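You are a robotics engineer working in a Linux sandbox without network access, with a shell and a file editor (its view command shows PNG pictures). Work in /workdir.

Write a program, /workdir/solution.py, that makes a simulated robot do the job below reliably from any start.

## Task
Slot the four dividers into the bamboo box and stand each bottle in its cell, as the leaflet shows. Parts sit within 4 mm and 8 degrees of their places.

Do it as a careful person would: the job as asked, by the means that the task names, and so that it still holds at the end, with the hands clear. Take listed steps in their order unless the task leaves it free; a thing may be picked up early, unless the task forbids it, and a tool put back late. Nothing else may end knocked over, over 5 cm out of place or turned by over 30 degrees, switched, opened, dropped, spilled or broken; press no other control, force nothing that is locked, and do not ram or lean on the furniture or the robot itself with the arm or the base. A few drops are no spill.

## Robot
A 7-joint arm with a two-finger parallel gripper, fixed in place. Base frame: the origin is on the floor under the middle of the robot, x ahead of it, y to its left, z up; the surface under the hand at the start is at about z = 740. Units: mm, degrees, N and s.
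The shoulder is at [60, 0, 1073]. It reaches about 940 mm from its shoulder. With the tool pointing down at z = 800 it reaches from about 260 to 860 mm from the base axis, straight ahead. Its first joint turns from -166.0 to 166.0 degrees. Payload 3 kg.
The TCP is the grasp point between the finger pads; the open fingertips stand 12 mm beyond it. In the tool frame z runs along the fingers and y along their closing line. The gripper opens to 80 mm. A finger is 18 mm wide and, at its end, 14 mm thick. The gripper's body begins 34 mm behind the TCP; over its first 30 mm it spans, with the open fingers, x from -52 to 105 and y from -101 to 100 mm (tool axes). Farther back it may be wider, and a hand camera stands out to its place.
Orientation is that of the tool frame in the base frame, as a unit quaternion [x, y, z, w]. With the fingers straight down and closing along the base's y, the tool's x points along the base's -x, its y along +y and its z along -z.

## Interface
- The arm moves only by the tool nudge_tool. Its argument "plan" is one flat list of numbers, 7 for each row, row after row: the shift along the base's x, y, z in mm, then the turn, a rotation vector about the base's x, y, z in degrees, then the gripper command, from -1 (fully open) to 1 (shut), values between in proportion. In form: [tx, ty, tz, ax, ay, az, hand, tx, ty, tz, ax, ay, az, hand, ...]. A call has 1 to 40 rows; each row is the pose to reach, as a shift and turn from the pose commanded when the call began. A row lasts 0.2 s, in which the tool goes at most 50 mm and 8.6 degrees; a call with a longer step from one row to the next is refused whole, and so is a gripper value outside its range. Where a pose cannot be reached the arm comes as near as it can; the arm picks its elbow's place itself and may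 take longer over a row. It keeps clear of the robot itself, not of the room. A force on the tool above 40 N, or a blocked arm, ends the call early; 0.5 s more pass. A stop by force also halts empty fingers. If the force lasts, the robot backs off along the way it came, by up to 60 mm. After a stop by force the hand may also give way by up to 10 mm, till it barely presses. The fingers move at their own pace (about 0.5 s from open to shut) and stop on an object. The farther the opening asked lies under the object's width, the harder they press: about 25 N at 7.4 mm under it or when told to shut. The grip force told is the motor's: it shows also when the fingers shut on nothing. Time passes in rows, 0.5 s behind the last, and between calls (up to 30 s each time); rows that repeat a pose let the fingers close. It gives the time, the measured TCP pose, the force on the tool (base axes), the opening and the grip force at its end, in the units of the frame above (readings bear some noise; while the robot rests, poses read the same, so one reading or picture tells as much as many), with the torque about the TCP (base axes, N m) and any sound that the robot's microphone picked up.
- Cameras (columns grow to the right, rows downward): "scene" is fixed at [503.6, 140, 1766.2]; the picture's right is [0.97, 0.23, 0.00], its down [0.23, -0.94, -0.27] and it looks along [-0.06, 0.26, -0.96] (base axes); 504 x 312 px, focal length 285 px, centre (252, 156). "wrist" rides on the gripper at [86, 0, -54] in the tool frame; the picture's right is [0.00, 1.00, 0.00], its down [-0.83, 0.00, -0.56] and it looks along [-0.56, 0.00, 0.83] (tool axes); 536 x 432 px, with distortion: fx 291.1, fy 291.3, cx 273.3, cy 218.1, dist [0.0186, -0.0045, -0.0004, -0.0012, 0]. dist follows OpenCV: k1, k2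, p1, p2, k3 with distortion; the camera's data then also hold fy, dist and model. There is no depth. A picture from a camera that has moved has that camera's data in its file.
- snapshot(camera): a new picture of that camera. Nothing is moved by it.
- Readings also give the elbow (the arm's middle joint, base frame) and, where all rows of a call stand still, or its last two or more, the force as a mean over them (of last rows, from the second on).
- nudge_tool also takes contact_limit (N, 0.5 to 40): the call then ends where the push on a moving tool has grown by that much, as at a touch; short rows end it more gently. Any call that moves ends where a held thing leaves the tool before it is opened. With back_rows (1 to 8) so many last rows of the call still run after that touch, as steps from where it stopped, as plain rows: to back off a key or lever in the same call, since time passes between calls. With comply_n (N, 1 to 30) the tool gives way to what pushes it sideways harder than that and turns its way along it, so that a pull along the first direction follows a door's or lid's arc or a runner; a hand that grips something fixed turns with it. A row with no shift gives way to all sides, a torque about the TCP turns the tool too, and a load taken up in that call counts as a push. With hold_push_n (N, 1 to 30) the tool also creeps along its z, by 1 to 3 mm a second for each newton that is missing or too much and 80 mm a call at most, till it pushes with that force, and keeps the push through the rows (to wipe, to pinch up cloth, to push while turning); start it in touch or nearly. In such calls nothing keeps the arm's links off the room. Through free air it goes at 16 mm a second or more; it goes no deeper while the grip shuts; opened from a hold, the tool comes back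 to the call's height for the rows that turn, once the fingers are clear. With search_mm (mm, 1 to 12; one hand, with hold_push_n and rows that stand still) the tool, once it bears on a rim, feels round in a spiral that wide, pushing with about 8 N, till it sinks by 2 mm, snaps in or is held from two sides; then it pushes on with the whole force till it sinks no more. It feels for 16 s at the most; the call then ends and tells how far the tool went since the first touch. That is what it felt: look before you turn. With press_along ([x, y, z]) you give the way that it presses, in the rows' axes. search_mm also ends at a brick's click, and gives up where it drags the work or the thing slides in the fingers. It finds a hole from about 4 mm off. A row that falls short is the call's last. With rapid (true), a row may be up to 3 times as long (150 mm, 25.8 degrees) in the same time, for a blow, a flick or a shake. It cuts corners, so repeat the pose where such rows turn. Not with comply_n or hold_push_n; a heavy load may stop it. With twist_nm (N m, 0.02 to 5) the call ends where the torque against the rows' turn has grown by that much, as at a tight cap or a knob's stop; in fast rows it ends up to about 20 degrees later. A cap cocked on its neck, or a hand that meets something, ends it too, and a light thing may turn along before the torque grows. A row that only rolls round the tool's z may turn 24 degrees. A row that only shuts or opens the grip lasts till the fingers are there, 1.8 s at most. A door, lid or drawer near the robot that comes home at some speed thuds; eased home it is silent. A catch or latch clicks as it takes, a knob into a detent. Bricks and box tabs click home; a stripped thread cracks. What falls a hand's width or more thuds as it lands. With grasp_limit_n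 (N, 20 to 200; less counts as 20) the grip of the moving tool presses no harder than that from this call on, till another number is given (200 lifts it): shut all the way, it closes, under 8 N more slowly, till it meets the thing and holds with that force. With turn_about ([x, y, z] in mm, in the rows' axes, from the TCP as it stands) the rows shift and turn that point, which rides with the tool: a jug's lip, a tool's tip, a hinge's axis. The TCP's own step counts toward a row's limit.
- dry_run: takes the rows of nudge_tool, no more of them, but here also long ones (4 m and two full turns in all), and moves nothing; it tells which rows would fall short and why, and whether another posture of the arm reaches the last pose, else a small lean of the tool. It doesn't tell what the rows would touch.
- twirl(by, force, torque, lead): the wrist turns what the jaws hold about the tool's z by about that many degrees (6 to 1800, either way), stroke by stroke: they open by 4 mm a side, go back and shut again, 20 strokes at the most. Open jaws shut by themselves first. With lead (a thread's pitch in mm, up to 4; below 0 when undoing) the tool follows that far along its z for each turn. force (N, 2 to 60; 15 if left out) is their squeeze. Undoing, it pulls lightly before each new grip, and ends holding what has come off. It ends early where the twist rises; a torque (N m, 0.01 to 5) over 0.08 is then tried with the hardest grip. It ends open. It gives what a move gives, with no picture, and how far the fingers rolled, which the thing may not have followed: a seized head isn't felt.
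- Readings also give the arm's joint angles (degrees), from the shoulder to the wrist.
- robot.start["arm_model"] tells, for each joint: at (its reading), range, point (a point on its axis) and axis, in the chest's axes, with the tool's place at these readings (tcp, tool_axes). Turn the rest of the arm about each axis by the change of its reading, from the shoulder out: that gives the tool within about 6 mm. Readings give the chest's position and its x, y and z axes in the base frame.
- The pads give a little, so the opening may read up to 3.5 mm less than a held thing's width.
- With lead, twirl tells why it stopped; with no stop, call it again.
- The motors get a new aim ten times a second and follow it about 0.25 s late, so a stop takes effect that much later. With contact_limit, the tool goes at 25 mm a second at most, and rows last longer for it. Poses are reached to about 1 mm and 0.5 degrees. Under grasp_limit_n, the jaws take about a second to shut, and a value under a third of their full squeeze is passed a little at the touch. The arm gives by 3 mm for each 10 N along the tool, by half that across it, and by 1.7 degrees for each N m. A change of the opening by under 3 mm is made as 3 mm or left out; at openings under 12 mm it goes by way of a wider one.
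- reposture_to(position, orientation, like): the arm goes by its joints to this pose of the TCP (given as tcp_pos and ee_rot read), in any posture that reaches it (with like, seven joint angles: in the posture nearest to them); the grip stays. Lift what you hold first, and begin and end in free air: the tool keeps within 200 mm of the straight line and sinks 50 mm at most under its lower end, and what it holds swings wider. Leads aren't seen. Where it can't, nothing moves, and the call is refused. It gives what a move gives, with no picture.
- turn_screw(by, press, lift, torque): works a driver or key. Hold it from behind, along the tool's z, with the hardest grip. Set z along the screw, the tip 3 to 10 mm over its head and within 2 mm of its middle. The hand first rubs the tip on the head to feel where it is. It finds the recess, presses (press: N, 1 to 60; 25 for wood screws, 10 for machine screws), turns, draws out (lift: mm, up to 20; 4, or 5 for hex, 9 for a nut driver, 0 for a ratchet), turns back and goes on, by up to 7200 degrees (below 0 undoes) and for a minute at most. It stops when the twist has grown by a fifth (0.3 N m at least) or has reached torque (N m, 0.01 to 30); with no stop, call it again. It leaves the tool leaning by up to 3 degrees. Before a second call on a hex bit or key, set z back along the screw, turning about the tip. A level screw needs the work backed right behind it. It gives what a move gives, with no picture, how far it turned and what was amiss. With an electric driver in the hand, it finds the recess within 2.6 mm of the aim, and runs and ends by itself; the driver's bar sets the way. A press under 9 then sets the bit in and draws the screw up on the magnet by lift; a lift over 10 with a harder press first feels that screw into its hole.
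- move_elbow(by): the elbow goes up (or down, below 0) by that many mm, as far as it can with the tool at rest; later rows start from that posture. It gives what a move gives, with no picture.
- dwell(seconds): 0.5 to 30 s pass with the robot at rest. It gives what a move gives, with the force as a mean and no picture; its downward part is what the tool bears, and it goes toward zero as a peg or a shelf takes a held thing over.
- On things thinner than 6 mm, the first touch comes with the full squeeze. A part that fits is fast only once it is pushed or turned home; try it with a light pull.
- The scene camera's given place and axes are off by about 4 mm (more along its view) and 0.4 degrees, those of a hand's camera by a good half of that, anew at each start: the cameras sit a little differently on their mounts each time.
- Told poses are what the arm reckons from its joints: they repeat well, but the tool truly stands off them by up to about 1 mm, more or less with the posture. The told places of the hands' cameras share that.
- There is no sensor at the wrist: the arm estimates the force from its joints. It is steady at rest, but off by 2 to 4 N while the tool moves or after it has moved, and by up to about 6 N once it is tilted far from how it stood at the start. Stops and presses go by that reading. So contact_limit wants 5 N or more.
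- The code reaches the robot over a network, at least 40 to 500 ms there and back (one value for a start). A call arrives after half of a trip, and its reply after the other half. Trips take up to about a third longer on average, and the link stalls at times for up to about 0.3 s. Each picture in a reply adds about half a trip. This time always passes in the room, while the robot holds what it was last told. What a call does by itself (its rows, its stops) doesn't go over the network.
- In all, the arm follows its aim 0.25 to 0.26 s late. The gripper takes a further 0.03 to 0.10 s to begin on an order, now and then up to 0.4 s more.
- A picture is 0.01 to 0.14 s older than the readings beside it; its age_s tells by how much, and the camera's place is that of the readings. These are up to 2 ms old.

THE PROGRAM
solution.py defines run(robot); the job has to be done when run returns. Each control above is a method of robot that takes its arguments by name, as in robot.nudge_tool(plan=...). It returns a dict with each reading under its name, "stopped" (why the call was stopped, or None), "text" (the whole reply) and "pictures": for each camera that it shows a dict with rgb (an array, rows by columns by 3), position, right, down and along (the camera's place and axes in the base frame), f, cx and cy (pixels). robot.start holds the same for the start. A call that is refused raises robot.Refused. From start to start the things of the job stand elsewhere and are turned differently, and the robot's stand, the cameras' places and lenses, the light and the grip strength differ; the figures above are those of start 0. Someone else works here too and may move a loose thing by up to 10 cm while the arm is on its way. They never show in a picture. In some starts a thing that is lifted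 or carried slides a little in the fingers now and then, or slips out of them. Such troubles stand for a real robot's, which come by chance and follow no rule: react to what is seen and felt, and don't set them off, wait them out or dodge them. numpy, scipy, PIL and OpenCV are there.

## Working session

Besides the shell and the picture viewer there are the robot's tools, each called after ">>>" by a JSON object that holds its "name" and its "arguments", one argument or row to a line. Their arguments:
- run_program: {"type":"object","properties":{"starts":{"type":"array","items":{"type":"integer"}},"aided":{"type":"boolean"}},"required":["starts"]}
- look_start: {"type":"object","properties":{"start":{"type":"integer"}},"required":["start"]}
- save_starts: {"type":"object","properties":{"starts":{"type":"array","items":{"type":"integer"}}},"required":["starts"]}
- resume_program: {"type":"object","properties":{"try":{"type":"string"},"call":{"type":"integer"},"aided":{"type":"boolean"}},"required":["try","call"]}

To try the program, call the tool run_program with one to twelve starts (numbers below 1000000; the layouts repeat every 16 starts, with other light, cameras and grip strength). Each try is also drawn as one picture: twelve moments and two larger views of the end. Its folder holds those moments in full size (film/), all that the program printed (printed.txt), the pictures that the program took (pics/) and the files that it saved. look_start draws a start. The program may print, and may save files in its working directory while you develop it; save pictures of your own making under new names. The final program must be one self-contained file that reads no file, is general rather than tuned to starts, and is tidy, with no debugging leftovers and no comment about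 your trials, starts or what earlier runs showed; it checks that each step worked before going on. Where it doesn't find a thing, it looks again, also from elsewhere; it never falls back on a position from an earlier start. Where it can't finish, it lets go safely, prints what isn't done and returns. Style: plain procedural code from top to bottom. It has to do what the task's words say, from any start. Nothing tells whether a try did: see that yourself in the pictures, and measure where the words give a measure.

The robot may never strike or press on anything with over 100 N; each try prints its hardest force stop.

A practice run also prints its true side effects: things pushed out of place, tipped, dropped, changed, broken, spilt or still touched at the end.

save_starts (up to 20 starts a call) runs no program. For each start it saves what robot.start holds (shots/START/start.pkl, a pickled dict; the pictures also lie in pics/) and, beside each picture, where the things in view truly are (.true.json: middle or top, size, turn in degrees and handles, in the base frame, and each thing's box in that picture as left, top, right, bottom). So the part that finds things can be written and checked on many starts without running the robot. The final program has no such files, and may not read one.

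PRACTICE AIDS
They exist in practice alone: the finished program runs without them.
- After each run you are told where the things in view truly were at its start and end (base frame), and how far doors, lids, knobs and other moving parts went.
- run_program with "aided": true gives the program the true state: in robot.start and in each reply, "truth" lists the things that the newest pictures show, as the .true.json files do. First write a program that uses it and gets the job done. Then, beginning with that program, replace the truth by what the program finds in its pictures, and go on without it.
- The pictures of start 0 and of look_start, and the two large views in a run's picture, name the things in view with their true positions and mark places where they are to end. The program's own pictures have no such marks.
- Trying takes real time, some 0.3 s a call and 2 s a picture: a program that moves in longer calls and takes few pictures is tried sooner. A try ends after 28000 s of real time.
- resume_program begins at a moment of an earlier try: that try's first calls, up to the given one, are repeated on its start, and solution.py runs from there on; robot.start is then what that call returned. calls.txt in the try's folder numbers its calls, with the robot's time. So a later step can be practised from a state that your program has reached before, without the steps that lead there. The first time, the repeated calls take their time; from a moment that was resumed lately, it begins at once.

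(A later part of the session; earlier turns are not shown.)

```bash
cd /workdir; sed -n 1,330p src/4_job.py
```

```text
# ---------------------------------------------------------------- looking round

def camera_of(picture):
    pose = frame(*picture["position"])
    axes = np.array([picture["right"], picture["down"], picture["along"]]).T
    pose[:3, :3] = Rotation.from_matrix(axes).as_matrix()
    return pose


def look(job):
    picture = job.robot.snapshot(camera="wrist")["pictures"]["wrist"]
    job.hand = camera_of(picture) @ inv(job.told_mount)
    if job.held:
        job.poses[job.held] = job.hand @ job.in_hand
    return make_view(picture, job.hand @ job.mount, job.hand, job.reading["width"])


def look_at(job, spot):
    """Two views of a spot on the table, one from either side."""
    above = frame(*spot[:2, 3], TABLE + 260, bearing(spot)[1])
    stands = [drawn_in(job, above @ hand_pose(-35, side, 0, 0, -10)) for side in (-110, 110)]
    views = []
    for stand in sorted(stands, key=lambda pose: apart(pose, job.hand)[0]):
        travel(job, stand)
        views.append(look(job))
    return views


def without(job, *names):
    return {name: pose for name, pose in job.poses.items() if name not in names}


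def set_pose(job, name, pose):
    """Note where a thing is; what stands in the box goes along with it."""
    if name == "box":
        for part in job.placed:
            job.poses[part] = pose @ inv(job.poses["box"]) @ job.poses[part]
    job.poses[name] = pose
    job.lost.pop(name, None)


def lose(job, name):
    """Note that a thing has to be found again, and where it was last."""
    job.lost.setdefault(name, job.poses.get(name))
    if name != "box":
        job.poses.pop(name, None)
    if name in job.placed:
        job.placed.remove(name)


def loose_things(job):
    return [name for name in ("box", *BOTTLES) if name in job.poses and name not in (*job.placed, job.held)]


def spot_box(job, views, centre, radius):
    """Find the box, and tell its ends apart by its grooves and by what stands in it."""
    pose, _ = search(views, "box", without(job, "box", *job.placed), centre, radius)
    if pose is None:
        return None, 0
    found = []
    for yaw in (0, 180):
        box = pose @ frame(yaw=yaw)
        others = {**without(job, "box"), **{name: box @ inv(job.poses["box"]) @ job.poses[name] for name in job.placed}}
        box, share = refit(views, "box", box, others, STANDING, 4, 1)
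        parts = [colour_share(views, name, others[name], {}) for name in job.placed if name in BOTTLES]
        found.append((share + sum(parts), box, share * colour_share(views, "box", box, others)))
    return max(found, key=lambda f: f[0])[1:]


def spot_divider(job, views, name):
    """Find a divider in its slot in the rack or in the box, even if it sits crooked."""
    found = []
    for home in (job.poses["rack"] @ RACK_SLOTS[name], job.poses["box"] @ seats_of(name)[0]):
        plane = home @ motion([0, 0, DIVIDER_HEIGHT / 2, 90, 0, 0])
        found.append(refit(views, name, home, job.poses, STANDING, 7, 1))
        for guess in (home, home_in(views, name, home, job.poses, 30, 24, plane)[0]):
            pose, share = refit(views, name, guess, job.poses, LOOSE, 6, 3, plane)
            found.append((pose, share - 0.08))
    found = [(pose, share) for pose, share in found if share > 0.5 and colour_share(views, name, pose, job.poses) > 0.1]
    return max(found, key=lambda f: f[1], default=(None, 0))


def spot_bottle(job, views, name, centre, radius):
    """Find a bottle. One that was seen before may have fallen since."""
    standing, *lying = rests_of(name)
    found = [search(views, name, job.poses, centre, radius, standing)]
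    if job.lost[name] is not None:
        found.append(sharpen(views, name, job.poses["box"] @ seats_of(name)[0], job.poses))
        found += [search(views, name, job.poses, centre, radius, rest) for rest in lying]
        pose, quality = search_anyhow(views, name, job.poses, centre, radius)
        found.append((pose, quality - 0.06))
    dbg('candidates', [round(float(f[1]), 2) for f in found]) #dbg
    return max(found, key=lambda f: f[1])


def spot(job, views, name, centre=SHOULDER, radius=960):
    """Note where a lost thing is, if the views show it."""
    if name == "leaflet":
        pose, quality = find_leaflet(views)
    elif name == "rack":
        pose, quality = search(views, "full rack", job.poses, centre, radius)
    elif name == "box":
        pose, quality = spot_box(job, views, centre, radius)
    elif name in DIVIDERS:
        pose, quality = spot_divider(job, views, name)
    else:
        pose, quality = spot_bottle(job, views, name, centre, radius)
    dbg('spot', name, round(quality, 2), err(name, pose)) #dbg
    if quality > 0.22:
        set_pose(job, name, pose)


def survey(job):
    """Look for the lost things from high up; if one does not show, look again from other places."""
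    for radius, height, roll, fan in ((400, 390, 0, (-32, 0, 32)), (560, 340, 35, (55, 18, -18, -55)),
                                      (400, 390, -35, (-60, -20, 20, 60))):
        views = []
        for angle in job.ahead + np.array(fan):
            stand = carry(frame(*SHOULDER[:2], TABLE, angle), (radius, 0, height))
            travel(job, drawn_in(job, hand_pose(*stand, angle + roll, -6)))
            views.append(look(job))
        for name in list(job.lost):
            spot(job, views, name)
        if not job.lost:
            return views
    raise Trouble("cannot find: " + ", ".join(job.lost))


def find_lost(job):
    """Look for each lost thing round its last place, then over the whole table."""
    for name, last in list(job.lost.items()):
        spot(job, look_at(job, last), name, last[:2, 3], 150)
    if job.lost:
        survey(job)


def calibrate(job):
    """Survey the table, and measure how the camera sits on the hand from views of the box."""
    for _ in range(3):
        job.poses, job.lost = {}, dict.fromkeys(["leaflet", "rack", "box", *BOTTLES])
        views = survey(job)
        box, others = job.poses["box"], without(job, "box")
        close = []
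        for roll, pitch in ((-60, 0), (45, -18), (150, 0)):
            hand = hand_pose(*box[:3, 3], bearing(box)[1] + roll, pitch) @ frame(25, 0, -225)
            travel(job, drawn_in(job, hand))
            close.append(look(job))
        box, _ = home_in(close, "box", box, others, 10, 4)
        fits = [fit(views + close, "box", box @ frame(yaw=yaw), others, STANDING, (8, 6, 4, 2.5, 2, 2),
                    (4, 4, 4, 0.4, 0.4, 0.4)) for yaw in (0, 180)]
        box, share, change = max(fits, key=lambda f: f[1])
        for view in views + close:
            view["camera"] = view["camera"] @ change
        shares = [fit([view], "box", box, others, STANDING, (2,))[1] for view in close]
        dbg('calibrate', [round(f[1], 2) for f in fits], np.round(shares, 2), vec(change), err('box', box)) #dbg
        if min(share, *shares) > 0.7:
            job.mount = job.mount @ change
            job.poses["box"] = box
            job.poses["rack"] = refit(views, "full rack", job.poses["rack"], without(job, "rack"), STANDING, 7, 1)[0]
            job.poses.update({name: job.poses["rack"] @ slot for name, slot in RACK_SLOTS.items()})
            job.known_table = [pose[:2, 3] for pose in job.poses.values()]
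            return
    raise Trouble("the views of the box do not agree")


def check_surroundings(job, view):
    """Find any loose thing again that should show in the view and does not. True if none had moved."""
    before = dict(job.poses)
    for name in loose_things(job):
        others = without(job, name)
        shows = visible_edges(view, name, before[name], others)[3].sum() > (120 if name == "box" else 28)
        if shows and home_in([view], name, before[name], others, 5, 4)[1] < 0.2:
            dbg('gone', name, err(name, before[name])) #dbg
            lose(job, name)
    stand = job.hand
    if job.lost:
        find_lost(job)
        travel(job, stand)
    return all(apart(job.poses[name], before[name])[0] < 10 for name in loose_things(job))


def measure(job, view, name):
    """Fit a thing that is about to be touched. If it is not there, it counts as lost."""
    others, guess = without(job, name), job.poses[name]
    if name in BOTTLES:
        pose, quality = sharpen([view], name, guess, others)
    else:
        pose, quality = refit([view], name, guess, others, STANDING, 7, 1)
    dbg('measure', name, round(quality, 2), err(name, pose)) #dbg
    if quality < (0.17 if name in BOTTLES else 0.55):
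        lose(job, name)
        return False
    set_pose(job, name, pose)
    return True


def measure_held(job, view):
    """Find how the held thing sits in the fingers; it may have slid."""
    name = job.held
    others, guess = without(job, name), job.poses[name]
    pivot = inv(job.in_hand)[:3, 3]
    pose, share, _ = fit([view], name, guess, others, (1, 0.7, 0.5, 0.6, 0.4, 0.7), (6, 4, 2.5, 2), pivot=pivot)
    if share < 0.8:
        jaws = job.hand @ motion([0, 0, 0, 90, 0, 0])
        for start in (guess, home_in([view], name, guess, others, 12, 18, jaws)[0]):
            slid, slid_share = refit([view], name, start, others, LOOSE, 6, 6, jaws)
            if slid_share > max(share + 0.1, 0.6):
                pose, share = slid, slid_share
    dbg('held', name, round(share, 2), 'change', vec(inv(job.in_hand @ frame(*pivot)) @ inv(job.hand) @ pose @ frame(*pivot)), err(name, pose)) #dbg
    job.poses[name], job.in_hand = pose, inv(job.hand) @ pose


def inspect(job, names):
    """Look at the box from two sides. Parts that are not in their places count as lost."""
    views = look_at(job, job.poses["box"])
    box, share = refit(views, "box", job.poses["box"], without(job, "box"), STANDING, 7, 1)
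    dbg('inspect box', round(share, 2), err('box', box)) #dbg
    if share < 0.55:
        lose(job, "box")
        return
    set_pose(job, "box", box)
    for name in names:
        seat, others = job.poses[name], without(job, name)
        pose, share, _ = fit(views, name, seat, others, LOOSE)
        colour = colour_share(views, name, pose, others)
        dbg('inspect', name, 'share %.2f colour %.2f' % (share, colour), vec(inv(seat) @ pose), err(name, pose)) #dbg
        if share < (0.45 if colour > 0.08 else 0.7) or not seated(job, name, pose):
            lose(job, name)


# ---------------------------------------------------------------- choosing a grasp

def thickness(name):
    return 2 * BOTTLES[name][3] if name in BOTTLES else 5.0


def jaw_gap(name, taking):
    """The opening with which the fingers come to a thing, or leave it."""
    if taking:
        return thickness(name) + (22 if name in BOTTLES else 18)
    return max(thickness(name) + 7, 14)


def seats_of(name):
    """The poses in the box that the leaflet allows."""
    x, y, yaw = PLAN[name]
    return [frame(x, y, BOX_FLOOR, yaw + turn) for turn in ((0, 180) if name in BOTTLES else (0,))]


def seated(job, name, pose):
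    """Whether a part at that pose is in its place."""
    offsets = [apart(pose @ frame(z=25), job.poses["box"] @ seat @ frame(z=25)) for seat in seats_of(name)]
    return any(distance < 4.5 and angle < (8 if name in BOTTLES else 3) for distance, angle in offsets)


def both_ways(*angles):
    return [sign * angle for angle in angles for sign in (1, -1)]


def grasps_of(name, pose):
    """Poses of the hand in the thing's frame, each with a cost. Bottles go by the cap, dividers
    by the top edge, clear of the notches and best so that the camera looks down on one end."""
    if name in BOTTLES and stands(pose):
        return [(hand_pose(0, 0, BOTTLES[name][4] - 9, yaw, pitch), 0)
                for yaw in range(0, 360, 10) for pitch in (0, *both_ways(10, 20, 28, 36, 44, 52))]
    if name in BOTTLES:
        return [(hand_pose(0, 0, BOTTLES[name][4] - 12, yaw, pitch) @ frame(z=-4.5), 0)
                for yaw in range(0, 360, 10) for pitch in both_ways(40, 46, 52, 65, 78, 90, 100)]
    if name == "long divider":
        spots = (36, 180, 0), (-23, 0, 0), (-2, 180, 3), (-2, 0, 3), (36, 0, 5), (-23, 180, 5), (76, 180, 6), (-60, 0, 5)
    else:
        spots = (-25, 180, 0), (9, 180, 1.5), (25, 180, 4), (9, 0, 0), (25, 0, 3), (-25, 0, 5)
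    return [(hand_pose(x, 0, DIVIDER_HEIGHT - 7, yaw, pitch), cost)
            for x, yaw, cost in spots for pitch in (0, *both_ways(8, 15, 22, 30))]


def strain(hand):
    """How awkward a pose is for the arm; infinite where it is out of reach."""
    if hand[2, 2] > -0.5 or not all(reachable(pose) for pose in (hand, cruising(hand))):
        return np.inf
    _, bend, roll = wrist_of(hand)
    lean = np.degrees(np.arccos(min(-hand[2, 2], 1)))
    return lean / 4 + roll / 300 + max(roll - 140, 0) / 5 + max(15 - bend, 0) / 2


def room_for(job, name, hand, taking, ignore=()):
    """The hand's least clearance where it takes a thing or lets it go, and on its way there."""
    way = [hand @ frame(z=-back) for back in ((0, 40, 80) if taking else (0,))] + [viewpoint(hand)]
    return min(gap for pose in way for other, gap in gaps(job, pose, jaw_gap(name, taking)).items()
               if other != name and other not in ignore)


def best_move(job, name, start, goals, ignore=()):
    """The best grasp and goal, with the hand clear at both ends. The cost is infinite if there is none."""
    grasps, options, rooms = grasps_of(name, start), [], {}
    for k, (grasp, cost) in enumerate(grasps):
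        cost += strain(start @ grasp) + 4 * sum(apart(grasp, g)[1] < 12 for g in job.failed_grasps)
        if cost < np.inf:
            options += [(cost + strain(goal @ grasp), k, g) for g, goal in enumerate(goals)]
    best = SimpleNamespace(cost=np.inf)
    for cost, k, g in sorted(options):
        if cost >= best.cost:
            break
        grasp = grasps[k][0]
        if k not in rooms:
            rooms[k] = room_for(job, name, start @ grasp, True, ignore)
        if rooms[k] > 2:
            room = min(rooms[k], room_for(job, name, goals[g] @ grasp, False, ignore))
            cost += max((12 if name in BOTTLES else 5.5) - room, 0)
            if room > 2 and cost < best.cost:
                best = SimpleNamespace(cost=cost, name=name, start=start, grasp=grasp, goal=goals[g])
    return best


def free_spots(job, name, hands=()):
    """Clear places amid the things, and so on the table, where a bottle is not in the hands' way."""
    others = without(job, name)
    bulky = {other: pose for other, pose in others.items() if other not in BOTTLES}
    hull = cv2.convexHull(np.array(job.known_table, np.float32))
    spots = [frame(x, y, TABLE) for x in range(-700, 900, 20) for y in range(-800, 800, 20)
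             if cv2.pointPolygonTest(hull, (x, y), False) >= 0 and 380 < bearing(frame(x, y))[0] < 700
             and all(norm(carry(hand, (0, 0, -50))[:2] - (x, y)) > 170 for hand in hands)]
    spots.sort(key=lambda spot: apart(spot, job.poses[name])[0] / 100
               - min(elbow_room(spot, others), elbow_room(spot, bulky) - 40, 100))
    chosen = []
    for spot in spots:
        if len(chosen) < 5 and elbow_room(spot, others) > 45 and all(apart(spot, c)[0] > 70 for c in chosen):
            chosen.append(spot)
```

```bash
cd /workdir; sed -n '331,$p' src/4_job.py
```

```text
    return chosen


def standing_at(spot):
    return [spot @ frame(yaw=yaw) for yaw in range(0, 360, 45)]


def lying_at(job, name, spot):
    """Poses for a fallen bottle on that spot, the same side up."""
    if stands(job.poses[name]) or elbow_room(spot, without(job, name)) < 70:
        return []
    rests = [rest @ frame(yaw=yaw) for rest in rests_of(name)[1:] for yaw in (0, 180)]
    rest = max(rests, key=lambda rest: rest[2, :3] @ job.poses[name][2, :3])
    return [pose @ rest for pose in standing_at(spot)]


def best_route(job, name, ignore=()):
    """The moves that bring a part to its seat; none if there is no way. A bottle may first be stood
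    on a clear spot, and before that be laid there the handy way round."""
    start, seats = job.poses[name], [job.poses["box"] @ seat for seat in seats_of(name)]
    routes = [[best_move(job, name, start, seats, ignore)]] if stands(start) else []
    if name in BOTTLES and not (routes and routes[0][0].cost < np.inf):
        for spot in free_spots(job, name):
            last = best_move(job, name, spot, seats, ignore)
            routes.append([best_move(job, name, start, standing_at(spot), ignore), last])
            for lying in lying_at(job, name, spot):
                routes.append([best_move(job, name, start, [lying], ignore),
                               best_move(job, name, lying, standing_at(spot), ignore), last])
    routes = [route for route in routes if all(step.cost < np.inf for step in route)]
    return min(routes, key=lambda route: sum(20 + step.cost for step in route), default=[])


def plan_move(job, name):
    """The next move towards putting a part in, and whether it is the last.
    A bottle that is in the way is moved aside first."""
    route = best_route(job, name)
    if route:
        return route[0], len(route) == 1
    movable = [other for other in loose_things(job) if other not in ("box", name)]
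    hands = [pose @ step.grasp for step in best_route(job, name, movable) for pose in (step.start, step.goal)]
    near = [gaps(job, hand @ frame(z=-back), jaw_gap(name, True)) for hand in hands for back in (0, 40, 80)]
    for gap, other in sorted((gap[other], other) for gap in near for other in movable if other in gap):
        goals = [goal for spot in free_spots(job, other, hands)
                 for goal in standing_at(spot) + lying_at(job, other, spot)]
        step = best_move(job, other, job.poses[other], goals)
        if gap < 12 and step.cost < np.inf:
            return step, False
    raise Trouble(f"no grasp serves for the {name}")


# ---------------------------------------------------------------- picking and placing

def pick(job, name, grasp):
    """Take the thing and lift it. False if things have turned out to stand otherwise than planned."""
    planned = job.poses[name]
    dbg('grasp', name, vec(inv(hand_pose(0, 0, 0, heading(grasp))) @ grasp), round(heading(grasp)), 'roll', round(roll_of(planned @ grasp))) #dbg
    job.opening = 80
    travel(job, viewpoint(planned @ grasp))
    view = look(job)
    if not (measure(job, view, name) and check_surroundings(job, view)):
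        return False
    hand = job.poses[name] @ grasp
    if apart(job.poses[name], planned)[1] > 15 or not reachable(hand) or room_for(job, name, hand, True) < 1:
        return False
    job.opening = jaw_gap(name, True)
    if not feel_down(job, hand @ frame(z=-42), 5):
        raise Trouble("the hand met something on its way down")
    if not measure(job, look(job), name) or apart(job.poses[name] @ grasp, hand)[1] > 15:
        return False
    hand = job.poses[name] @ grasp
    if not (feel_down(job, hand @ frame(z=-28), 4) and feel_down(job, hand, 5)):
        raise Trouble("the fingers met something")
    job.in_hand, job.origin = inv(job.hand) @ job.poses[name], job.poses[name]
    set_opening(job, 0)
    dbg('shut', job.reading['width'], job.reading['gripper_force'], job.reading['force']) #dbg
    if not -3.5 < job.reading["width"] - thickness(name) < 3:
        set_opening(job, jaw_gap(name, True))
        lose(job, name)
        return False
    job.held, job.held_width = name, job.reading["width"]
    rise(job)
    return True


def lower(job, goal, stages):
    """Lower the held thing by stages: shift along it, height, tilt, pace, sway. True if it got there."""
    for along, height, tilt, pace, sway in stages:
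        target = shifted(goal @ motion([along, 0, 0, 0, tilt, 0]), z=height) @ inv(job.in_hand)
        if not feel_down(job, target, pace, sway * goal[:3, 0]):
            break
    job.poses[job.held] = job.hand @ job.in_hand
    return abs(job.poses[job.held][2, 3] - goal[2, 3]) < 3.5


def stages_of(job):
    """A short divider sways to find its grooves. The long one goes in with one end first and
    nudges that end home, so that the other end has room."""
    if job.held in BOTTLES:
        return [(0, 52, 0, 3, 0), (0, 40, 0, 4, 0), (0, 8, 0, 5, 0), (0, -6, 0, 2, 0)]
    if job.held != "long divider":
        return [(0, 52, 0, 3, 0), (0, 34, 0, 2.5, 0), (0, 26.5, 0, 0.43, 1.3), (0, 6, 0, 3, 0), (0, -6, 0, 1.5, 0)]
    end = np.sign(inv(job.in_hand)[0, 3])
    return [(-1.5 * end, 42, 3 * end, 2, 0), (-1.5 * end, 29.5, 3 * end, 1.2, 0), (2.5 * end, 29.5, 3 * end, 1, 0),
            (2.5 * end, 23, 0, 0.7, 0), (1.5 * end, 6, 0, 3, 0), (1.5 * end, -6, 0, 1.5, 0)]


def release(job, pose):
    name, job.held = job.held, None
    job.poses[name] = pose
    set_opening(job, jaw_gap(name, False))
    rise(job)


def set_down(job, goal):
    """Stand the held thing on the table or in the rack, and let go."""
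    travel(job, viewpoint(goal @ inv(job.in_hand)))
    measure_held(job, look(job))
    travel(job, cruising(goal @ inv(job.in_hand)))
    for aside in (0, 1, -1):
        if lower(job, goal @ frame(y=aside), [(0, 20, 0, 5, 0), (0, -6, 0, 1.5, 0)]):
            break
    else:
        lower(job, goal, [(0, -6, 0, 1.5, 0)])
    release(job, goal)


def insert(job):
    """Put the held part into the box, and let go once it is felt and seen to be seated."""
    name = job.held
    for aside in (0, 0, -1.2, 1.2, 0):
        find_lost(job)
        hands = [job.poses["box"] @ seat @ inv(job.in_hand) for seat in seats_of(name)]
        costs = [strain(hand) + max(12 - room, 0) if room > 0.5 else np.inf
                 for hand, room in ((hand, room_for(job, name, hand, False)) for hand in hands)]
        if min(costs) == np.inf:
            raise Trouble("the grasp does not suit the place")
        seat = seats_of(name)[np.argmin(costs)]
        travel(job, viewpoint(hands[np.argmin(costs)]))
        view = look(job)
        measure_held(job, view)
        if not (measure(job, view, "box") and check_surroundings(job, view)):
            continue
        travel(job, cruising(job.poses["box"] @ seat @ inv(job.in_hand)))
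        if not feel_down(job, job.poses["box"] @ seat @ frame(z=60) @ inv(job.in_hand), 5):
            continue
        view = look(job)
        measure_held(job, view)
        if not (measure(job, view, "box") and lower(job, job.poses["box"] @ seat @ frame(aside), stages_of(job))):
            continue
        if name in DIVIDERS:
            measure_held(job, look(job))
        dbg('seat', vec(inv(job.poses["box"] @ seat) @ job.poses[name])) #dbg
        if apart(job.poses[name], job.poses["box"] @ seat)[1] < (7 if name in BOTTLES else 2.5):
            release(job, job.poses["box"] @ seat)
            job.placed.append(name)
            return
    raise Trouble("it does not go in")


def recover(job):
    """After trouble: put back what is held, and bring the hand up."""
    for _ in range(2):
        try:
            if job.held:
                set_down(job, job.origin)
            return rise(job)
        except Trouble as trouble:
            print("While clearing up:", trouble)


def put_in(job, name):
    """Get one part into its place, and see that it is there."""
    job.failed_grasps = []
    for _ in range(16):
        find_lost(job)
        if seated(job, name, job.poses[name]):
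            if name not in job.placed:
                job.placed.append(name)
            return
        step, is_last = plan_move(job, name)
        dbg('PLAN', step.name, 'cost %.0f' % step.cost, is_last, 'tilts', [round(np.degrees(np.arccos(np.clip(p[2, 2], -1, 1)))) for p in (step.start, step.goal)], np.round(step.goal[:3, 3]), np.round(wrist_of(step.start @ step.grasp)), np.round(wrist_of(step.goal @ step.grasp))) #dbg
        try:
            if not pick(job, step.name, step.grasp):
                continue
            if is_last:
                insert(job)
                inspect(job, [name])
            else:
                set_down(job, step.goal)
        except Trouble as trouble:
            print(f"{step.name}: {trouble}")
            dbg('TROUBLE', step.name, trouble) #dbg
            if step.name not in job.lost:
                job.failed_grasps.append(step.grasp)
            recover(job)
    raise Trouble(f"the {name} could not be put in")


def run(robot):
    job = SimpleNamespace(robot=robot, poses={}, lost={}, placed=[], held=None, opening=80)
    take_reading(job, robot.start)
    job.aim = job.hand
    job.mount = job.told_mount = inv(job.hand) @ camera_of(robot.start["pictures"]["wrist"])
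    scene = camera_of(robot.start["pictures"]["scene"])
    job.ahead = bearing(scene @ frame(z=(TABLE - scene[2, 3]) / scene[2, 2]))[1]
    try:
        calibrate(job)
        for _ in range(3):
            for name in PLAN:
                if name not in job.placed:
                    dbg('=====', name) #dbg
                    put_in(job, name)
            inspect(job, BOTTLES)
            if len(job.placed) == len(PLAN):
                break
    except (Trouble, robot.Refused) as trouble:
        print("Stopped:", trouble)
        recover(job)
    print("Not done:", ", ".join(name for name in PLAN if name not in job.placed) or "nothing")
```

```bash
cd /workdir; python3 dev/build.py final; grep -c dbg solution.py; wc -l solution.py; python3 -c "import solution"; cat dev/build.py; ls; ls dev
```

```text
1346 lines
0
1346 solution.py
import glob,sys
src=''.join(open(f).read() for f in sorted(glob.glob('/workdir/src/[0-9]_*.py')))
if 'final' in sys.argv: src=''.join(l for l in src.splitlines(True) if not l.rstrip().endswith('#dbg'))
else:
    src+=open('/workdir/dev/wrap.py').read()
    for f in sys.argv[1:]: src+=open(f).read()
compile(src,'solution.py','exec')
open('/workdir/solution.py','w').write(src)
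print(len(src.splitlines()),'lines')
dev
pics
runs
shots
solution.py
src
start0
a.png
b.png
ba.py
ba2.py
ba3.py
base.py
build.py
c.png
chk.py
col.py
core0.py
crop.py
drop_tail.py
drops.py
ev.sh
hand.py
held.py
lib.py
m2.py
mS.png
mW.png
mkresume.py
mont.py
rect.py
show.py
slips.py
src_v1
src_v2
surv.py
t1.py
t10.py
t11.py
t12.py
t13.py
t14.py
t15.py
t16.py
t17.py
t18.py
t19.py
t2.py
t20.py
t21.py
t22.py
t23.py
t24.py
t3.py
t4.py
t5.py
t6.py
t7.py
t8.py
t9.py
tc.py
v.py
wrap.py
```

>>> {"name": "run_program", "arguments": {
  "starts": [32,33,34,35,36,37,38,39,40,41,42,43]
}}

```text
start 32: the program ran to its end; ended at 698 s after 338 calls; force stops 0; side effects: none; picture: runs/020_start32/film.png
truly, at the start (base frame, mm): bamboo box middle [356.0, 438.0, 759.0], turned -39.0 degrees; long divider middle [290.0, 700.0, 771.0], turned -45.0 degrees; short divider middle [262.0, 672.0, 771.0], turned -45.0 degrees; short divider middle [233.0, 643.0, 771.0], turned -45.0 degrees; short divider middle [205.0, 615.0, 771.0], turned -45.0 degrees; perfume bottle middle [507.0, 611.0, 784.0], turned -62.0 degrees; cleanser bottle middle [536.0, 439.0, 789.0], turned 85.0 degrees; foundation bottle middle [800.0, 297.0, 788.0], turned 88.0 degrees; sunscreen bottle middle [609.0, 370.0, 785.0], turned 18.0 degrees; cologne bottle middle [573.0, 183.0, 779.0], turned -44.0 degrees; hair oil bottle middle [610.0, 492.0, 782.0], turned 50.0 degrees; nail polish bottle middle [707.0, 440.0, 780.0], turned 155.0 degrees; nail polish bottle middle [344.0, 300.0, 780.0], turned -128.0 degrees
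truly, at the end (base frame, mm): bamboo box middle [358.0, 437.0, 759.0], turned -39.0 degrees; long divider middle [353.0, 430.0, 771.0], turned -39.0 degrees; short divider middle [327.0, 463.0, 771.0], turned 51.0 degrees; short divider middle [371.0, 427.0, 771.0], turned 51.0 degrees; short divider middle [403.0, 401.0, 771.0], turned 51.0 degrees; perfume bottle middle [318.0, 497.0, 792.0], turned -39.0 degrees; cleanser bottle middle [362.0, 461.0, 797.0], turned 140.0 degrees; foundation bottle middle [399.0, 430.0, 796.0], turned -130.0 degrees; sunscreen bottle middle [431.0, 405.0, 793.0], turned 52.0 degrees; cologne bottle middle [287.0, 459.0, 787.0], turned -39.0 degrees; hair oil bottle middle [331.0, 422.0, 790.0], turned 141.0 degrees; nail polish bottle middle [369.0, 392.0, 788.0], turned 141.0 degrees; nail polish bottle middle [401.0, 366.0, 788.0], turned 139.0 degrees; leaflet middle [735.0, 630.0, 873.0], turned -45.0 degrees
Not done: nothing

start 33: the program ran to its end; ended at 666 s after 353 calls; force stops 0; side effects: none; picture: runs/020_start33/film.png
truly, at the start (base frame, mm): bamboo box middle [476.0, 409.0, 759.0], turned 35.0 degrees; long divider middle [361.0, 700.0, 771.0], turned -45.0 degrees; short divider middle [332.0, 672.0, 771.0], turned -45.0 degrees; short divider middle [304.0, 643.0, 771.0], turned -45.0 degrees; short divider middle [276.0, 615.0, 771.0], turned -45.0 degrees; perfume bottle middle [704.0, 266.0, 784.0], turned -114.0 degrees; cleanser bottle middle [563.0, 273.0, 789.0], turned 34.0 degrees; foundation bottle middle [736.0, 199.0, 788.0], turned 27.0 degrees; sunscreen bottle middle [457.0, 572.0, 785.0], turned -1.0 degrees; cologne bottle middle [637.0, 462.0, 779.0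], turned 141.0 degrees; hair oil bottle middle [770.0, 63.0, 782.0], turned 16.0 degrees; nail polish bottle middle [363.0, 551.0, 780.0], turned -80.0 degrees; nail polish bottle middle [806.0, 414.0, 780.0], turned -110.0 degrees
truly, at the end (base frame, mm): bamboo box middle [479.0, 410.0, 759.0], turned 35.0 degrees; long divider middle [483.0, 404.0, 771.0], turned 35.0 degrees; short divider middle [445.0, 387.0, 771.0], turned 125.0 degrees; short divider middle [491.0, 420.0, 771.0], turned 125.0 degrees; short divider middle [526.0, 444.0, 771.0], turned 125.0 degrees; perfume bottle middle [410.0, 388.0, 792.0], turned -145.0 degrees; cleanser bottle middle [456.0, 422.0, 797.0], turned 35.0 degrees; foundation bottle middle [497.0, 448.0, 796.0], turned -56.0 degrees; sunscreen bottle middle [530.0, 472.0, 793.0], turned -56.0 degrees; cologne bottle middle [438.0, 348.0, 787.0], turned -145.0 degrees; hair oil bottle middle [484.0, 380.0, 790.0], turned -146.0 degrees; nail polish bottle middle [524.0, 409.0, 788.0], turned -145.0 degrees; nail polish bottle middle [557.0, 433.0, 788.0], turned 36.0 degrees
Not done: nothing

start 34: the program ran to its end; ended at 377 s after 190 calls; force stops 0; side effects: none; picture: runs/020_start34/film.png
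truly, at the start (base frame, mm): bamboo box middle [408.0, 557.0, 759.0], turned 131.0 degrees; long divider middle [219.0, 700.0, 771.0], turned -45.0 degrees; short divider middle [191.0, 672.0, 771.0], turned -45.0 degrees; short divider middle [163.0, 643.0, 771.0], turned -45.0 degrees; short divider middle [134.0, 615.0, 771.0], turned -45.0 degrees; perfume bottle middle [390.0, 408.0, 784.0], turned -18.0 degrees; cleanser bottle middle [777.0, 368.0, 789.0], turned -27.0 degrees; foundation bottle middle [564.0, 127.0, 788.0], turned -136.0 degrees; sunscreen bottle middle [424.0, 328.0, 785.0], turned 98.0 degrees; cologne bottle middle [482.0, 279.0, 779.0], turned -76.0 degrees; hair oil bottle middle [654.0, 384.0, 782.0], turned -87.0 degrees; nail polish bottle middle [324.0, 316.0, 780.0], turned -24.0 degrees; nail polish bottle middle [458.0, 169.0, 780.0], turned 159.0 degrees
truly, at the end (base frame, mm): bamboo box middle [406.0, 560.0, 759.0], turned 131.0 degrees; long divider middle [412.0, 566.0, 771.0], turned 131.0 degrees; short divider middle [433.0, 530.0, 771.0], turned -139.0 degrees; short divider middle [396.0, 573.0, 771.0], turned -139.0 degrees; short divider middle [-7.0, 758.0, 763.0], turned 135.0 degrees; perfume bottle middle [390.0, 408.0, 784.0], turned -18.0 degrees; cleanser bottle middle [777.0, 368.0, 789.0], turned -27.0 degrees; foundation bottle middle [564.0, 127.0, 788.0], turned -136.0 degrees; sunscreen bottle middle [424.0, 328.0, 785.0], turned 98.0 degrees; cologne bottle middle [482.0, 279.0, 779.0], turned -76.0 degrees; hair oil bottle middle [654.0, 384.0, 782.0], turned -87.0 degrees; nail polish bottle middle [324.0, 316.0, 780.0], turned -24.0 degrees; nail polish bottle middle [458.0, 169.0, 780.0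], turned 159.0 degrees
short divider 3: it slipped out of the fingers
Stopped: cannot find: short divider 3
Not done: short divider 3, perfume, cleanser, foundation, sunscreen, cologne, hair oil, red polish, pink polish

start 35: the program ran to its end; ended at 783 s after 357 calls; force stops 0; side effects: none; picture: runs/020_start35/film.png
truly, at the start (base frame, mm): bamboo box middle [299.0, 470.0, 759.0], turned 108.0 degrees; long divider middle [184.0, 735.0, 771.0], turned -45.0 degrees; short divider middle [155.0, 707.0, 771.0], turned -45.0 degrees; short divider middle [127.0, 679.0, 771.0], turned -45.0 degrees; short divider middle [99.0, 651.0, 771.0], turned -45.0 degrees; perfume bottle middle [601.0, 445.0, 784.0], turned -146.0 degrees; cleanser bottle middle [486.0, 154.0, 789.0], turned -134.0 degrees; foundation bottle middle [676.0, 377.0, 788.0], turned 155.0 degrees; sunscreen bottle middle [398.0, 309.0, 785.0], turned 45.0 degrees; cologne bottle middle [604.0, 283.0, 779.0], turned -125.0 degrees; hair oil bottle middle [465.0, 244.0, 782.0], turned -19.0 degrees; nail polish bottle middle [505.0, 510.0, 780.0], turned 8.0 degrees; nail polish bottle middle [332.0, 254.0, 780.0], turned -137.0 degrees
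truly, at the end (base frame, mm): bamboo box middle [300.0, 473.0, 759.0], turned 108.0 degrees; long divider middle [307.0, 475.0, 771.0], turned 108.0 degrees; short divider middle [312.0, 434.0, 771.0], turned -162.0 degrees; short divider middle [294.0, 488.0, 771.0], turned -162.0 degrees; short divider middle [282.0, 527.0, 771.0], turned -161.0 degrees; perfume bottle middle [300.0, 400.0, 792.0], turned -70.0 degrees; cleanser bottle middle [283.0, 455.0, 797.0], turned -73.0 degrees; foundation bottle middle [267.0, 501.0, 796.0], turned -162.0 degrees; sunscreen bottle middle [256.0, 540.0, 793.0], turned 18.0 degrees; cologne bottle middle [347.0, 413.0, 787.0], turned -71.0 degrees; hair oil bottle middle [331.0, 470.0, 790.0], turned -72.0 degrees; nail polish bottle middle [316.0, 517.0, 788.0], turned -72.0 degrees; nail polish bottle middle [301.0, 555.0, 788.0], turned -73.0 degrees
short divider 3: it slipped out of the fingers
short divider 3: it slipped out of the fingers
Not done: nothing

start 36: the program ran to its end; ended at 656 s after 360 calls; force stops 0; side effects: none; picture: runs/020_start36/film.png
truly, at the start (base frame, mm): bamboo box middle [411.0, 551.0, 759.0], turned -82.0 degrees; long divider middle [255.0, 735.0, 771.0], turned -45.0 degrees; short divider middle [226.0, 707.0, 771.0], turned -45.0 degrees; short divider middle [198.0, 679.0, 771.0], turned -45.0 degrees; short divider middle [170.0, 651.0, 771.0], turned -45.0 degrees; perfume bottle middle [593.0, 388.0, 784.0], turned 84.0 degrees; cleanser bottle middle [503.0, 265.0, 789.0], turned -101.0 degrees; foundation bottle middle [779.0, 446.0, 788.0], turned 140.0 degrees; sunscreen bottle middle [361.0, 296.0, 785.0], turned 82.0 degrees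; cologne bottle middle [591.0, 481.0, 779.0], turned 138.0 degrees; hair oil bottle middle [703.0, 297.0, 782.0], turned 125.0 degrees; nail polish bottle middle [659.0, 447.0, 780.0], turned -2.0 degrees; nail polish bottle middle [619.0, 90.0, 780.0], turned 103.0 degrees
truly, at the end (base frame, mm): bamboo box middle [411.0, 549.0, 759.0], turned -82.0 degrees; long divider middle [403.0, 547.0, 771.0], turned -82.0 degrees; short divider middle [405.0, 589.0, 771.0], turned 8.0 degrees; short divider middle [413.0, 533.0, 771.0], turned 8.0 degrees; short divider middle [419.0, 492.0, 771.0], turned 8.0 degrees; perfume bottle middle [420.0, 621.0, 792.0], turned 98.0 degrees; cleanser bottle middle [430.0, 564.0, 797.0], turned -82.0 degrees; foundation bottle middle [436.0, 515.0, 796.0], turned -171.0 degrees; sunscreen bottle middle [442.0, 476.0, 793.0], turned 11.0 degrees; cologne bottle middle [373.0, 612.0, 787.0], turned -82.0 degrees; hair oil bottle middle [380.0, 557.0, 790.0], turned -81.0 degrees; nail polish bottle middle [387.0, 509.0, 788.0], turned 98.0 degrees; nail polish bottle middle [395.0, 469.0, 788.0], turned 99.0 degrees; leaflet middle [621.0, 712.0, 873.0], turned -42.0 degrees
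pink polish: it slipped out of the fingers
Not done: nothing

start 37: the program ran to its end; ended at 213 s after 101 calls; force stops 0; side effects: none; picture: runs/020_start37/film.png
truly, at the start (base frame, mm): bamboo box middle [442.0, 483.0, 759.0], turned -119.0 degrees; long divider middle [254.0, 735.0, 771.0], turned -45.0 degrees; short divider middle [226.0, 707.0, 771.0], turned -45.0 degrees; short divider middle [198.0, 679.0, 771.0], turned -45.0 degrees; short divider middle [170.0, 651.0, 771.0], turned -45.0 degrees; perfume bottle middle [720.0, 381.0, 784.0], turned 174.0 degrees; cleanser bottle middle [515.0, 296.0, 789.0], turned -107.0 degrees; foundation bottle middle [661.0, 512.0, 788.0], turned 87.0 degrees; sunscreen bottle middle [282.0, 384.0, 785.0], turned 124.0 degrees; cologne bottle middle [625.0, 266.0, 779.0], turned 18.0 degrees; hair oil bottle middle [774.0, 239.0, 782.0], turned -140.0 degrees; nail polish bottle middle [654.0, 331.0, 780.0], turned 131.0 degrees; nail polish bottle middle [656.0, 191.0, 780.0], turned -121.0 degrees
truly, at the end (base frame, mm): bamboo box middle [441.0, 482.0, 759.0], turned -119.0 degrees; long divider middle [434.0, 486.0, 771.0], turned -119.0 degrees; short divider middle [461.0, 518.0, 771.0], turned -29.0 degrees; short divider middle [179.0, 756.0, 755.0], turned -36.0 degrees; short divider middle [170.0, 651.0, 771.0], turned -45.0 degrees; perfume bottle middle [720.0, 381.0, 784.0], turned 174.0 degrees; cleanser bottle middle [515.0, 296.0, 789.0], turned -107.0 degrees; foundation bottle middle [661.0, 512.0, 788.0], turned 87.0 degrees; sunscreen bottle middle [282.0, 384.0, 785.0], turned 124.0 degrees; cologne bottle middle [625.0, 266.0, 779.0],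 turned 18.0 degrees; hair oil bottle middle [774.0, 239.0, 782.0], turned -140.0 degrees; nail polish bottle middle [654.0, 331.0, 780.0], turned 131.0 degrees; nail polish bottle middle [656.0, 191.0, 780.0], turned -121.0 degrees
short divider 2: it slipped out of the fingers
Stopped: no grasp serves for the short divider 2
Not done: short divider 2, short divider 3, perfume, cleanser, foundation, sunscreen, cologne, hair oil, red polish, pink polish

start 38: the program ran to its end; ended at 635 s after 351 calls; force stops 0; side effects: none; picture: runs/020_start38/film.png
truly, at the start (base frame, mm): bamboo box middle [435.0, 541.0, 759.0], turned 65.0 degrees; long divider middle [290.0, 700.0, 771.0], turned -45.0 degrees; short divider middle [261.0, 672.0, 771.0], turned -45.0 degrees; short divider middle [233.0, 644.0, 771.0], turned -45.0 degrees; short divider middle [205.0, 615.0, 771.0], turned -45.0 degrees; perfume bottle middle [620.0, 326.0, 784.0], turned -148.0 degrees; cleanser bottle middle [408.0, 330.0, 789.0], turned -85.0 degrees; foundation bottle middle [536.0, 270.0, 788.0], turned 130.0 degrees; sunscreen bottle middle [768.0, 318.0, 785.0], turned 154.0 degrees; cologne bottle middle [600.0, 247.0, 779.0], turned -148.0 degrees; hair oil bottle middle [779.0, 110.0, 782.0], turned 130.0 degrees; nail polish bottle middle [292.0, 426.0, 780.0], turned -175.0 degrees; nail polish bottle middle [546.0, 427.0, 780.0], turned 93.0 degrees
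truly, at the end (base frame, mm): bamboo box middle [438.0, 547.0, 759.0], turned 65.0 degrees; long divider middle [445.0, 544.0, 771.0], turned 65.0 degrees; short divider middle [421.0, 510.0, 771.0], turned 156.0 degrees; short divider middle [445.0, 562.0, 771.0], turned 155.0 degrees; short divider middle [462.0, 599.0, 771.0], turned 155.0 degrees; perfume bottle middle [390.0, 493.0, 792.0], turned -115.0 degrees; cleanser bottle middle [414.0, 545.0, 797.0], turned -115.0 degrees; foundation bottle middle [435.0, 590.0, 796.0], turned 154.0 degrees; sunscreen bottle middle [453.0, 626.0, 793.0], turned 155.0 degrees; cologne bottle middle [434.0, 473.0, 787.0], turned -115.0 degrees; hair oil bottle middle [459.0, 524.0, 790.0], turned 65.0 degrees; nail polish bottle middle [478.0, 569.0, 788.0], turned -115.0 degrees; nail polish bottle middle [496.0, 607.0, 788.0], turned 64.0 degrees; leaflet middle [707.0, 623.0, 873.0], turned -45.0 degrees
Not done: nothing

start 39: the program ran to its end; ended at 302 s after 130 calls; force stops 0; side effects: none; picture: runs/020_start39/film.png
truly, at the start (base frame, mm): bamboo box middle [272.0, 547.0, 759.0], turned -67.0 degrees; long divider middle [184.0, 806.0, 771.0], turned -45.0 degrees; short divider middle [155.0, 778.0, 771.0], turned -45.0 degrees; short divider middle [127.0, 750.0, 771.0], turned -45.0 degrees; short divider middle [99.0, 721.0, 771.0], turned -45.0 degrees; perfume bottle middle [743.0, 523.0, 784.0], turned -161.0 degrees; cleanser bottle middle [542.0, 497.0, 789.0], turned 34.0 degrees; foundation bottle middle [629.0, 407.0, 788.0], turned 79.0 degrees; sunscreen bottle middle [394.0, 287.0, 785.0], turned -47.0 degrees; cologne bottle middle [491.0, 329.0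, 779.0], turned 16.0 degrees; hair oil bottle middle [396.0, 401.0, 782.0], turned -53.0 degrees; nail polish bottle middle [438.0, 576.0, 780.0], turned -78.0 degrees; nail polish bottle middle [493.0, 420.0, 780.0], turned 45.0 degrees
truly, at the end (base frame, mm): bamboo box middle [272.0, 547.0, 759.0], turned -67.0 degrees; long divider middle [264.0, 544.0, 771.0], turned -66.0 degrees; short divider middle [255.0, 585.0, 771.0], turned 23.0 degrees; short divider middle [70.0, 787.0, 755.0], turned -43.0 degrees; short divider middle [97.0, 719.0, 771.0], turned -45.0 degrees; perfume bottle middle [743.0, 523.0, 784.0], turned -161.0 degrees; cleanser bottle middle [542.0, 497.0, 789.0], turned 34.0 degrees; foundation bottle middle [629.0, 407.0, 788.0], turned 79.0 degrees; sunscreen bottle middle [394.0, 287.0, 785.0], turned -47.0 degrees; cologne bottle middle [491.0, 329.0, 779.0], turned 16.0 degrees; hair oil bottle middle [396.0, 401.0, 782.0], turned -53.0 degrees; nail polish bottle middle [438.0, 576.0, 780.0], turned -78.0 degrees; nail polish bottle middle [493.0, 420.0, 780.0], turned 45.0 degrees
short divider 2: it slipped out of the fingers
short divider 2: it slipped out of the fingers
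Stopped: no grasp serves for the short divider 2
Not done: short divider 2, short divider 3, perfume, cleanser, foundation, sunscreen, cologne, hair oil, red polish, pink polish

start 40: the program ran to its end; ended at 597 s after 315 calls; force stops 0; side effects: none; picture: runs/020_start40/film.png
truly, at the start (base frame, mm): bamboo box middle [389.0, 333.0, 759.0], turned -172.0 degrees; long divider middle [254.0, 665.0, 771.0], turned -45.0 degrees; short divider middle [226.0, 636.0, 771.0], turned -45.0 degrees; short divider middle [198.0, 608.0, 771.0], turned -45.0 degrees; short divider middle [170.0, 580.0, 771.0], turned -45.0 degrees; perfume bottle middle [481.0, 488.0, 784.0], turned 35.0 degrees; cleanser bottle middle [631.0, 81.0, 789.0], turned 70.0 degrees; foundation bottle middle [532.0, 227.0, 788.0], turned 175.0 degrees; sunscreen bottle middle [377.0, 553.0, 785.0], turned -30.0 degrees; cologne bottle middle [738.0, 290.0, 779.0], turned 48.0 degrees; hair oil bottle middle [454.0, 146.0, 782.0], turned 115.0 degrees; nail polish bottle middle [722.0, 50.0, 780.0], turned -84.0 degrees; nail polish bottle middle [575.0, 145.0, 780.0], turned -78.0 degrees
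truly, at the end (base frame, mm): bamboo box middle [386.0, 334.0, 759.0], turned -172.0 degrees; long divider middle [386.0, 342.0, 771.0], turned -172.0 degrees; short divider middle [428.0, 339.0, 771.0], turned -82.0 degrees; short divider middle [371.0, 332.0, 771.0], turned -82.0 degrees; short divider middle [330.0, 325.0, 771.0], turned -82.0 degrees; perfume bottle middle [458.0, 323.0, 792.0], turned 7.0 degrees; cleanser bottle middle [401.0, 316.0, 797.0], turned -172.0 degrees; foundation bottle middle [353.0, 309.0, 796.0], turned -81.0 degrees; sunscreen bottle middle [313.0, 302.0, 793.0], turned -83.0 degrees; cologne bottle middle [452.0, 372.0, 787.0], turned 8.0 degrees; hair oil bottle middle [395.0, 364.0, 790.0], turned -172.0 degrees; nail polish bottle middle [347.0, 357.0, 788.0], turned 9.0 degrees; nail polish bottle middle [306.0, 352.0, 788.0], turned 10.0 degrees
Not done: nothing

start 41: the program ran to its end; ended at 792 s after 389 calls; force stops 0; side effects: none; picture: runs/020_start41/film.png
truly, at the start (base frame, mm): bamboo box middle [510.0, 561.0, 759.0], turned 49.0 degrees; long divider middle [396.0, 735.0, 771.0], turned -45.0 degrees; short divider middle [368.0, 707.0, 771.0], turned -45.0 degrees; short divider middle [339.0, 679.0, 771.0], turned -45.0 degrees; short divider middle [311.0, 651.0, 771.0], turned -45.0 degrees; perfume bottle middle [792.0, 284.0, 784.0], turned -57.0 degrees; cleanser bottle middle [738.0, 222.0, 789.0], turned 80.0 degrees; foundation bottle middle [629.0, 194.0, 788.0], turned -145.0 degrees; sunscreen bottle middle [518.0, 304.0, 785.0], turned -107.0 degrees; cologne bottle middle [713.0, 338.0, 779.0], turned 168.0 degrees; hair oil bottle middle [624.0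, 366.0, 782.0], turned -34.0 degrees; nail polish bottle middle [653.0, 466.0, 780.0], turned -141.0 degrees; nail polish bottle middle [814.0, 118.0, 780.0], turned 124.0 degrees
truly, at the end (base frame, mm): bamboo box middle [512.0, 563.0, 759.0], turned 49.0 degrees; long divider middle [518.0, 558.0, 771.0], turned 49.0 degrees; short divider middle [485.0, 533.0, 771.0], turned 139.0 degrees; short divider middle [523.0, 576.0, 771.0], turned 139.0 degrees; short divider middle [550.0, 606.0, 771.0], turned 138.0 degrees; perfume bottle middle [450.0, 525.0, 792.0], turned 49.0 degrees; cleanser bottle middle [489.0, 568.0, 797.0], turned 49.0 degrees; foundation bottle middle [522.0, 604.0, 796.0], turned 139.0 degrees; sunscreen bottle middle [547.0, 635.0, 793.0], turned -41.0 degrees; cologne bottle middle [487.0, 493.0, 787.0], turned -130.0 degrees; hair oil bottle middle [525.0, 535.0, 790.0], turned -132.0 degrees; nail polish bottle middle [557.0, 573.0, 788.0], turned -133.0 degrees; nail polish bottle middle [584.0, 604.0, 788.0], turned -132.0 degrees; leaflet middle [699.0, 769.0, 873.0], turned -37.0 degrees
Not done: nothing

start 42: the program ran to its end; ended at 316 s after 150 calls; force stops 0; side effects: none; picture: runs/020_start42/film.png
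truly, at the start (base frame, mm): bamboo box middle [286.0, 556.0, 759.0], turned 121.0 degrees; long divider middle [219.0, 771.0, 771.0], turned -45.0 degrees; short divider middle [191.0, 742.0, 771.0], turned -45.0 degrees; short divider middle [163.0, 714.0, 771.0], turned -45.0 degrees; short divider middle [134.0, 686.0, 771.0], turned -45.0 degrees; perfume bottle middle [764.0, 498.0, 784.0], turned 33.0 degrees; cleanser bottle middle [463.0, 401.0, 789.0], turned 19.0 degrees; foundation bottle middle [523.0, 245.0, 788.0], turned 136.0 degrees; sunscreen bottle middle [355.0, 657.0, 785.0], turned 141.0 degrees; cologne bottle middle [576.0, 144.0, 779.0], turned 3.0 degrees; hair oil bottle middle [654.0, 359.0, 782.0], turned -61.0 degrees; nail polish bottle middle [477.0, 593.0, 780.0], turned 101.0 degrees; nail polish bottle middle [629.0, 226.0, 780.0], turned 45.0 degrees
truly, at the end (base frame, mm): bamboo box middle [287.0, 555.0, 759.0], turned 121.0 degrees; long divider middle [294.0, 559.0, 771.0], turned 121.0 degrees; short divider middle [308.0, 520.0, 771.0], turned -149.0 degrees; short divider middle [279.0, 569.0, 771.0], turned -149.0 degrees; short divider middle [257.0, 604.0, 771.0], turned -149.0 degrees; perfume bottle middle [764.0, 499.0, 784.0], turned 29.0 degrees; cleanser bottle middle [463.0, 401.0, 789.0], turned 19.0 degrees; foundation bottle middle [523.0, 245.0, 788.0], turned 136.0 degrees; sunscreen bottle middle [355.0, 657.0, 785.0], turned 141.0 degrees; cologne bottle middle [576.0, 144.0, 779.0], turned 3.0 degrees; hair oil bottle middle [654.0, 359.0, 782.0], turned -61.0 degrees; nail polish bottle middle [477.0, 593.0, 780.0], turned 101.0 degrees; nail polish bottle middle [629.0, 226.0, 780.0], turned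 45.0 degrees; leaflet middle [589.0, 698.0, 873.0], turned -48.0 degrees
perfume: it slipped out of the fingers
Stopped: no grasp serves for the perfume
Not done: perfume, cleanser, foundation, sunscreen, cologne, hair oil, red polish, pink polish

start 43: the program ran to its end; ended at 140 s after 44 calls; force stops 0; side effects: none; picture: runs/020_start43/film.png
truly, at the start (base frame, mm): bamboo box middle [561.0, 358.0, 759.0], turned 96.0 degrees; long divider middle [550.0, 590.0, 771.0], turned -90.0 degrees; short divider middle [510.0, 590.0, 771.0], turned -90.0 degrees; short divider middle [470.0, 590.0, 771.0], turned -90.0 degrees; short divider middle [430.0, 590.0, 771.0], turned -90.0 degrees; perfume bottle middle [351.0, 163.0, 784.0], turned 179.0 degrees; cleanser bottle middle [652.0, -160.0, 789.0], turned -86.0 degrees; foundation bottle middle [491.0, -100.0, 788.0], turned -108.0 degrees; sunscreen bottle middle [483.0, 122.0, 785.0], turned -143.0 degrees; cologne bottle middle [574.0, 177.0, 779.0], turned -155.0 degrees; hair oil bottle middle [390.0, 33.0, 782.0], turned 25.0 degrees; nail polish bottle middle [349.0, -46.0, 780.0], turned 104.0 degrees; nail polish bottle middle [404.0, 346.0, 780.0], turned 29.0 degrees
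truly, at the end (base frame, mm): bamboo box middle [561.0, 358.0, 759.0], turned 96.0 degrees; long divider middle [550.0, 590.0, 771.0], turned -90.0 degrees; short divider middle [510.0, 590.0, 771.0], turned -90.0 degrees; short divider middle [470.0, 590.0, 771.0], turned -90.0 degrees; short divider middle [430.0, 590.0, 771.0], turned -90.0 degrees; perfume bottle middle [351.0, 163.0, 784.0], turned 179.0 degrees; cleanser bottle middle [652.0, -160.0, 789.0], turned -86.0 degrees; foundation bottle middle [491.0, -100.0, 788.0], turned -108.0 degrees; sunscreen bottle middle [483.0, 122.0, 785.0], turned -143.0 degrees; cologne bottle middle [574.0, 177.0, 779.0], turned -155.0 degrees; hair oil bottle middle [390.0, 33.0, 782.0], turned 25.0 degrees; nail polish bottle middle [349.0, -46.0, 780.0], turned 104.0 degrees; nail polish bottle middle [404.0, 346.0, 780.0], turned 29.0 degrees; leaflet middle [798.0, 246.0, 873.0], turned -80.0 degrees
Stopped: the views of the box do not agree
Not done: long divider, short divider 1, short divider 2, short divider 3, perfume, cleanser, foundation, sunscreen, cologne, hair oil, red polish, pink polish
```

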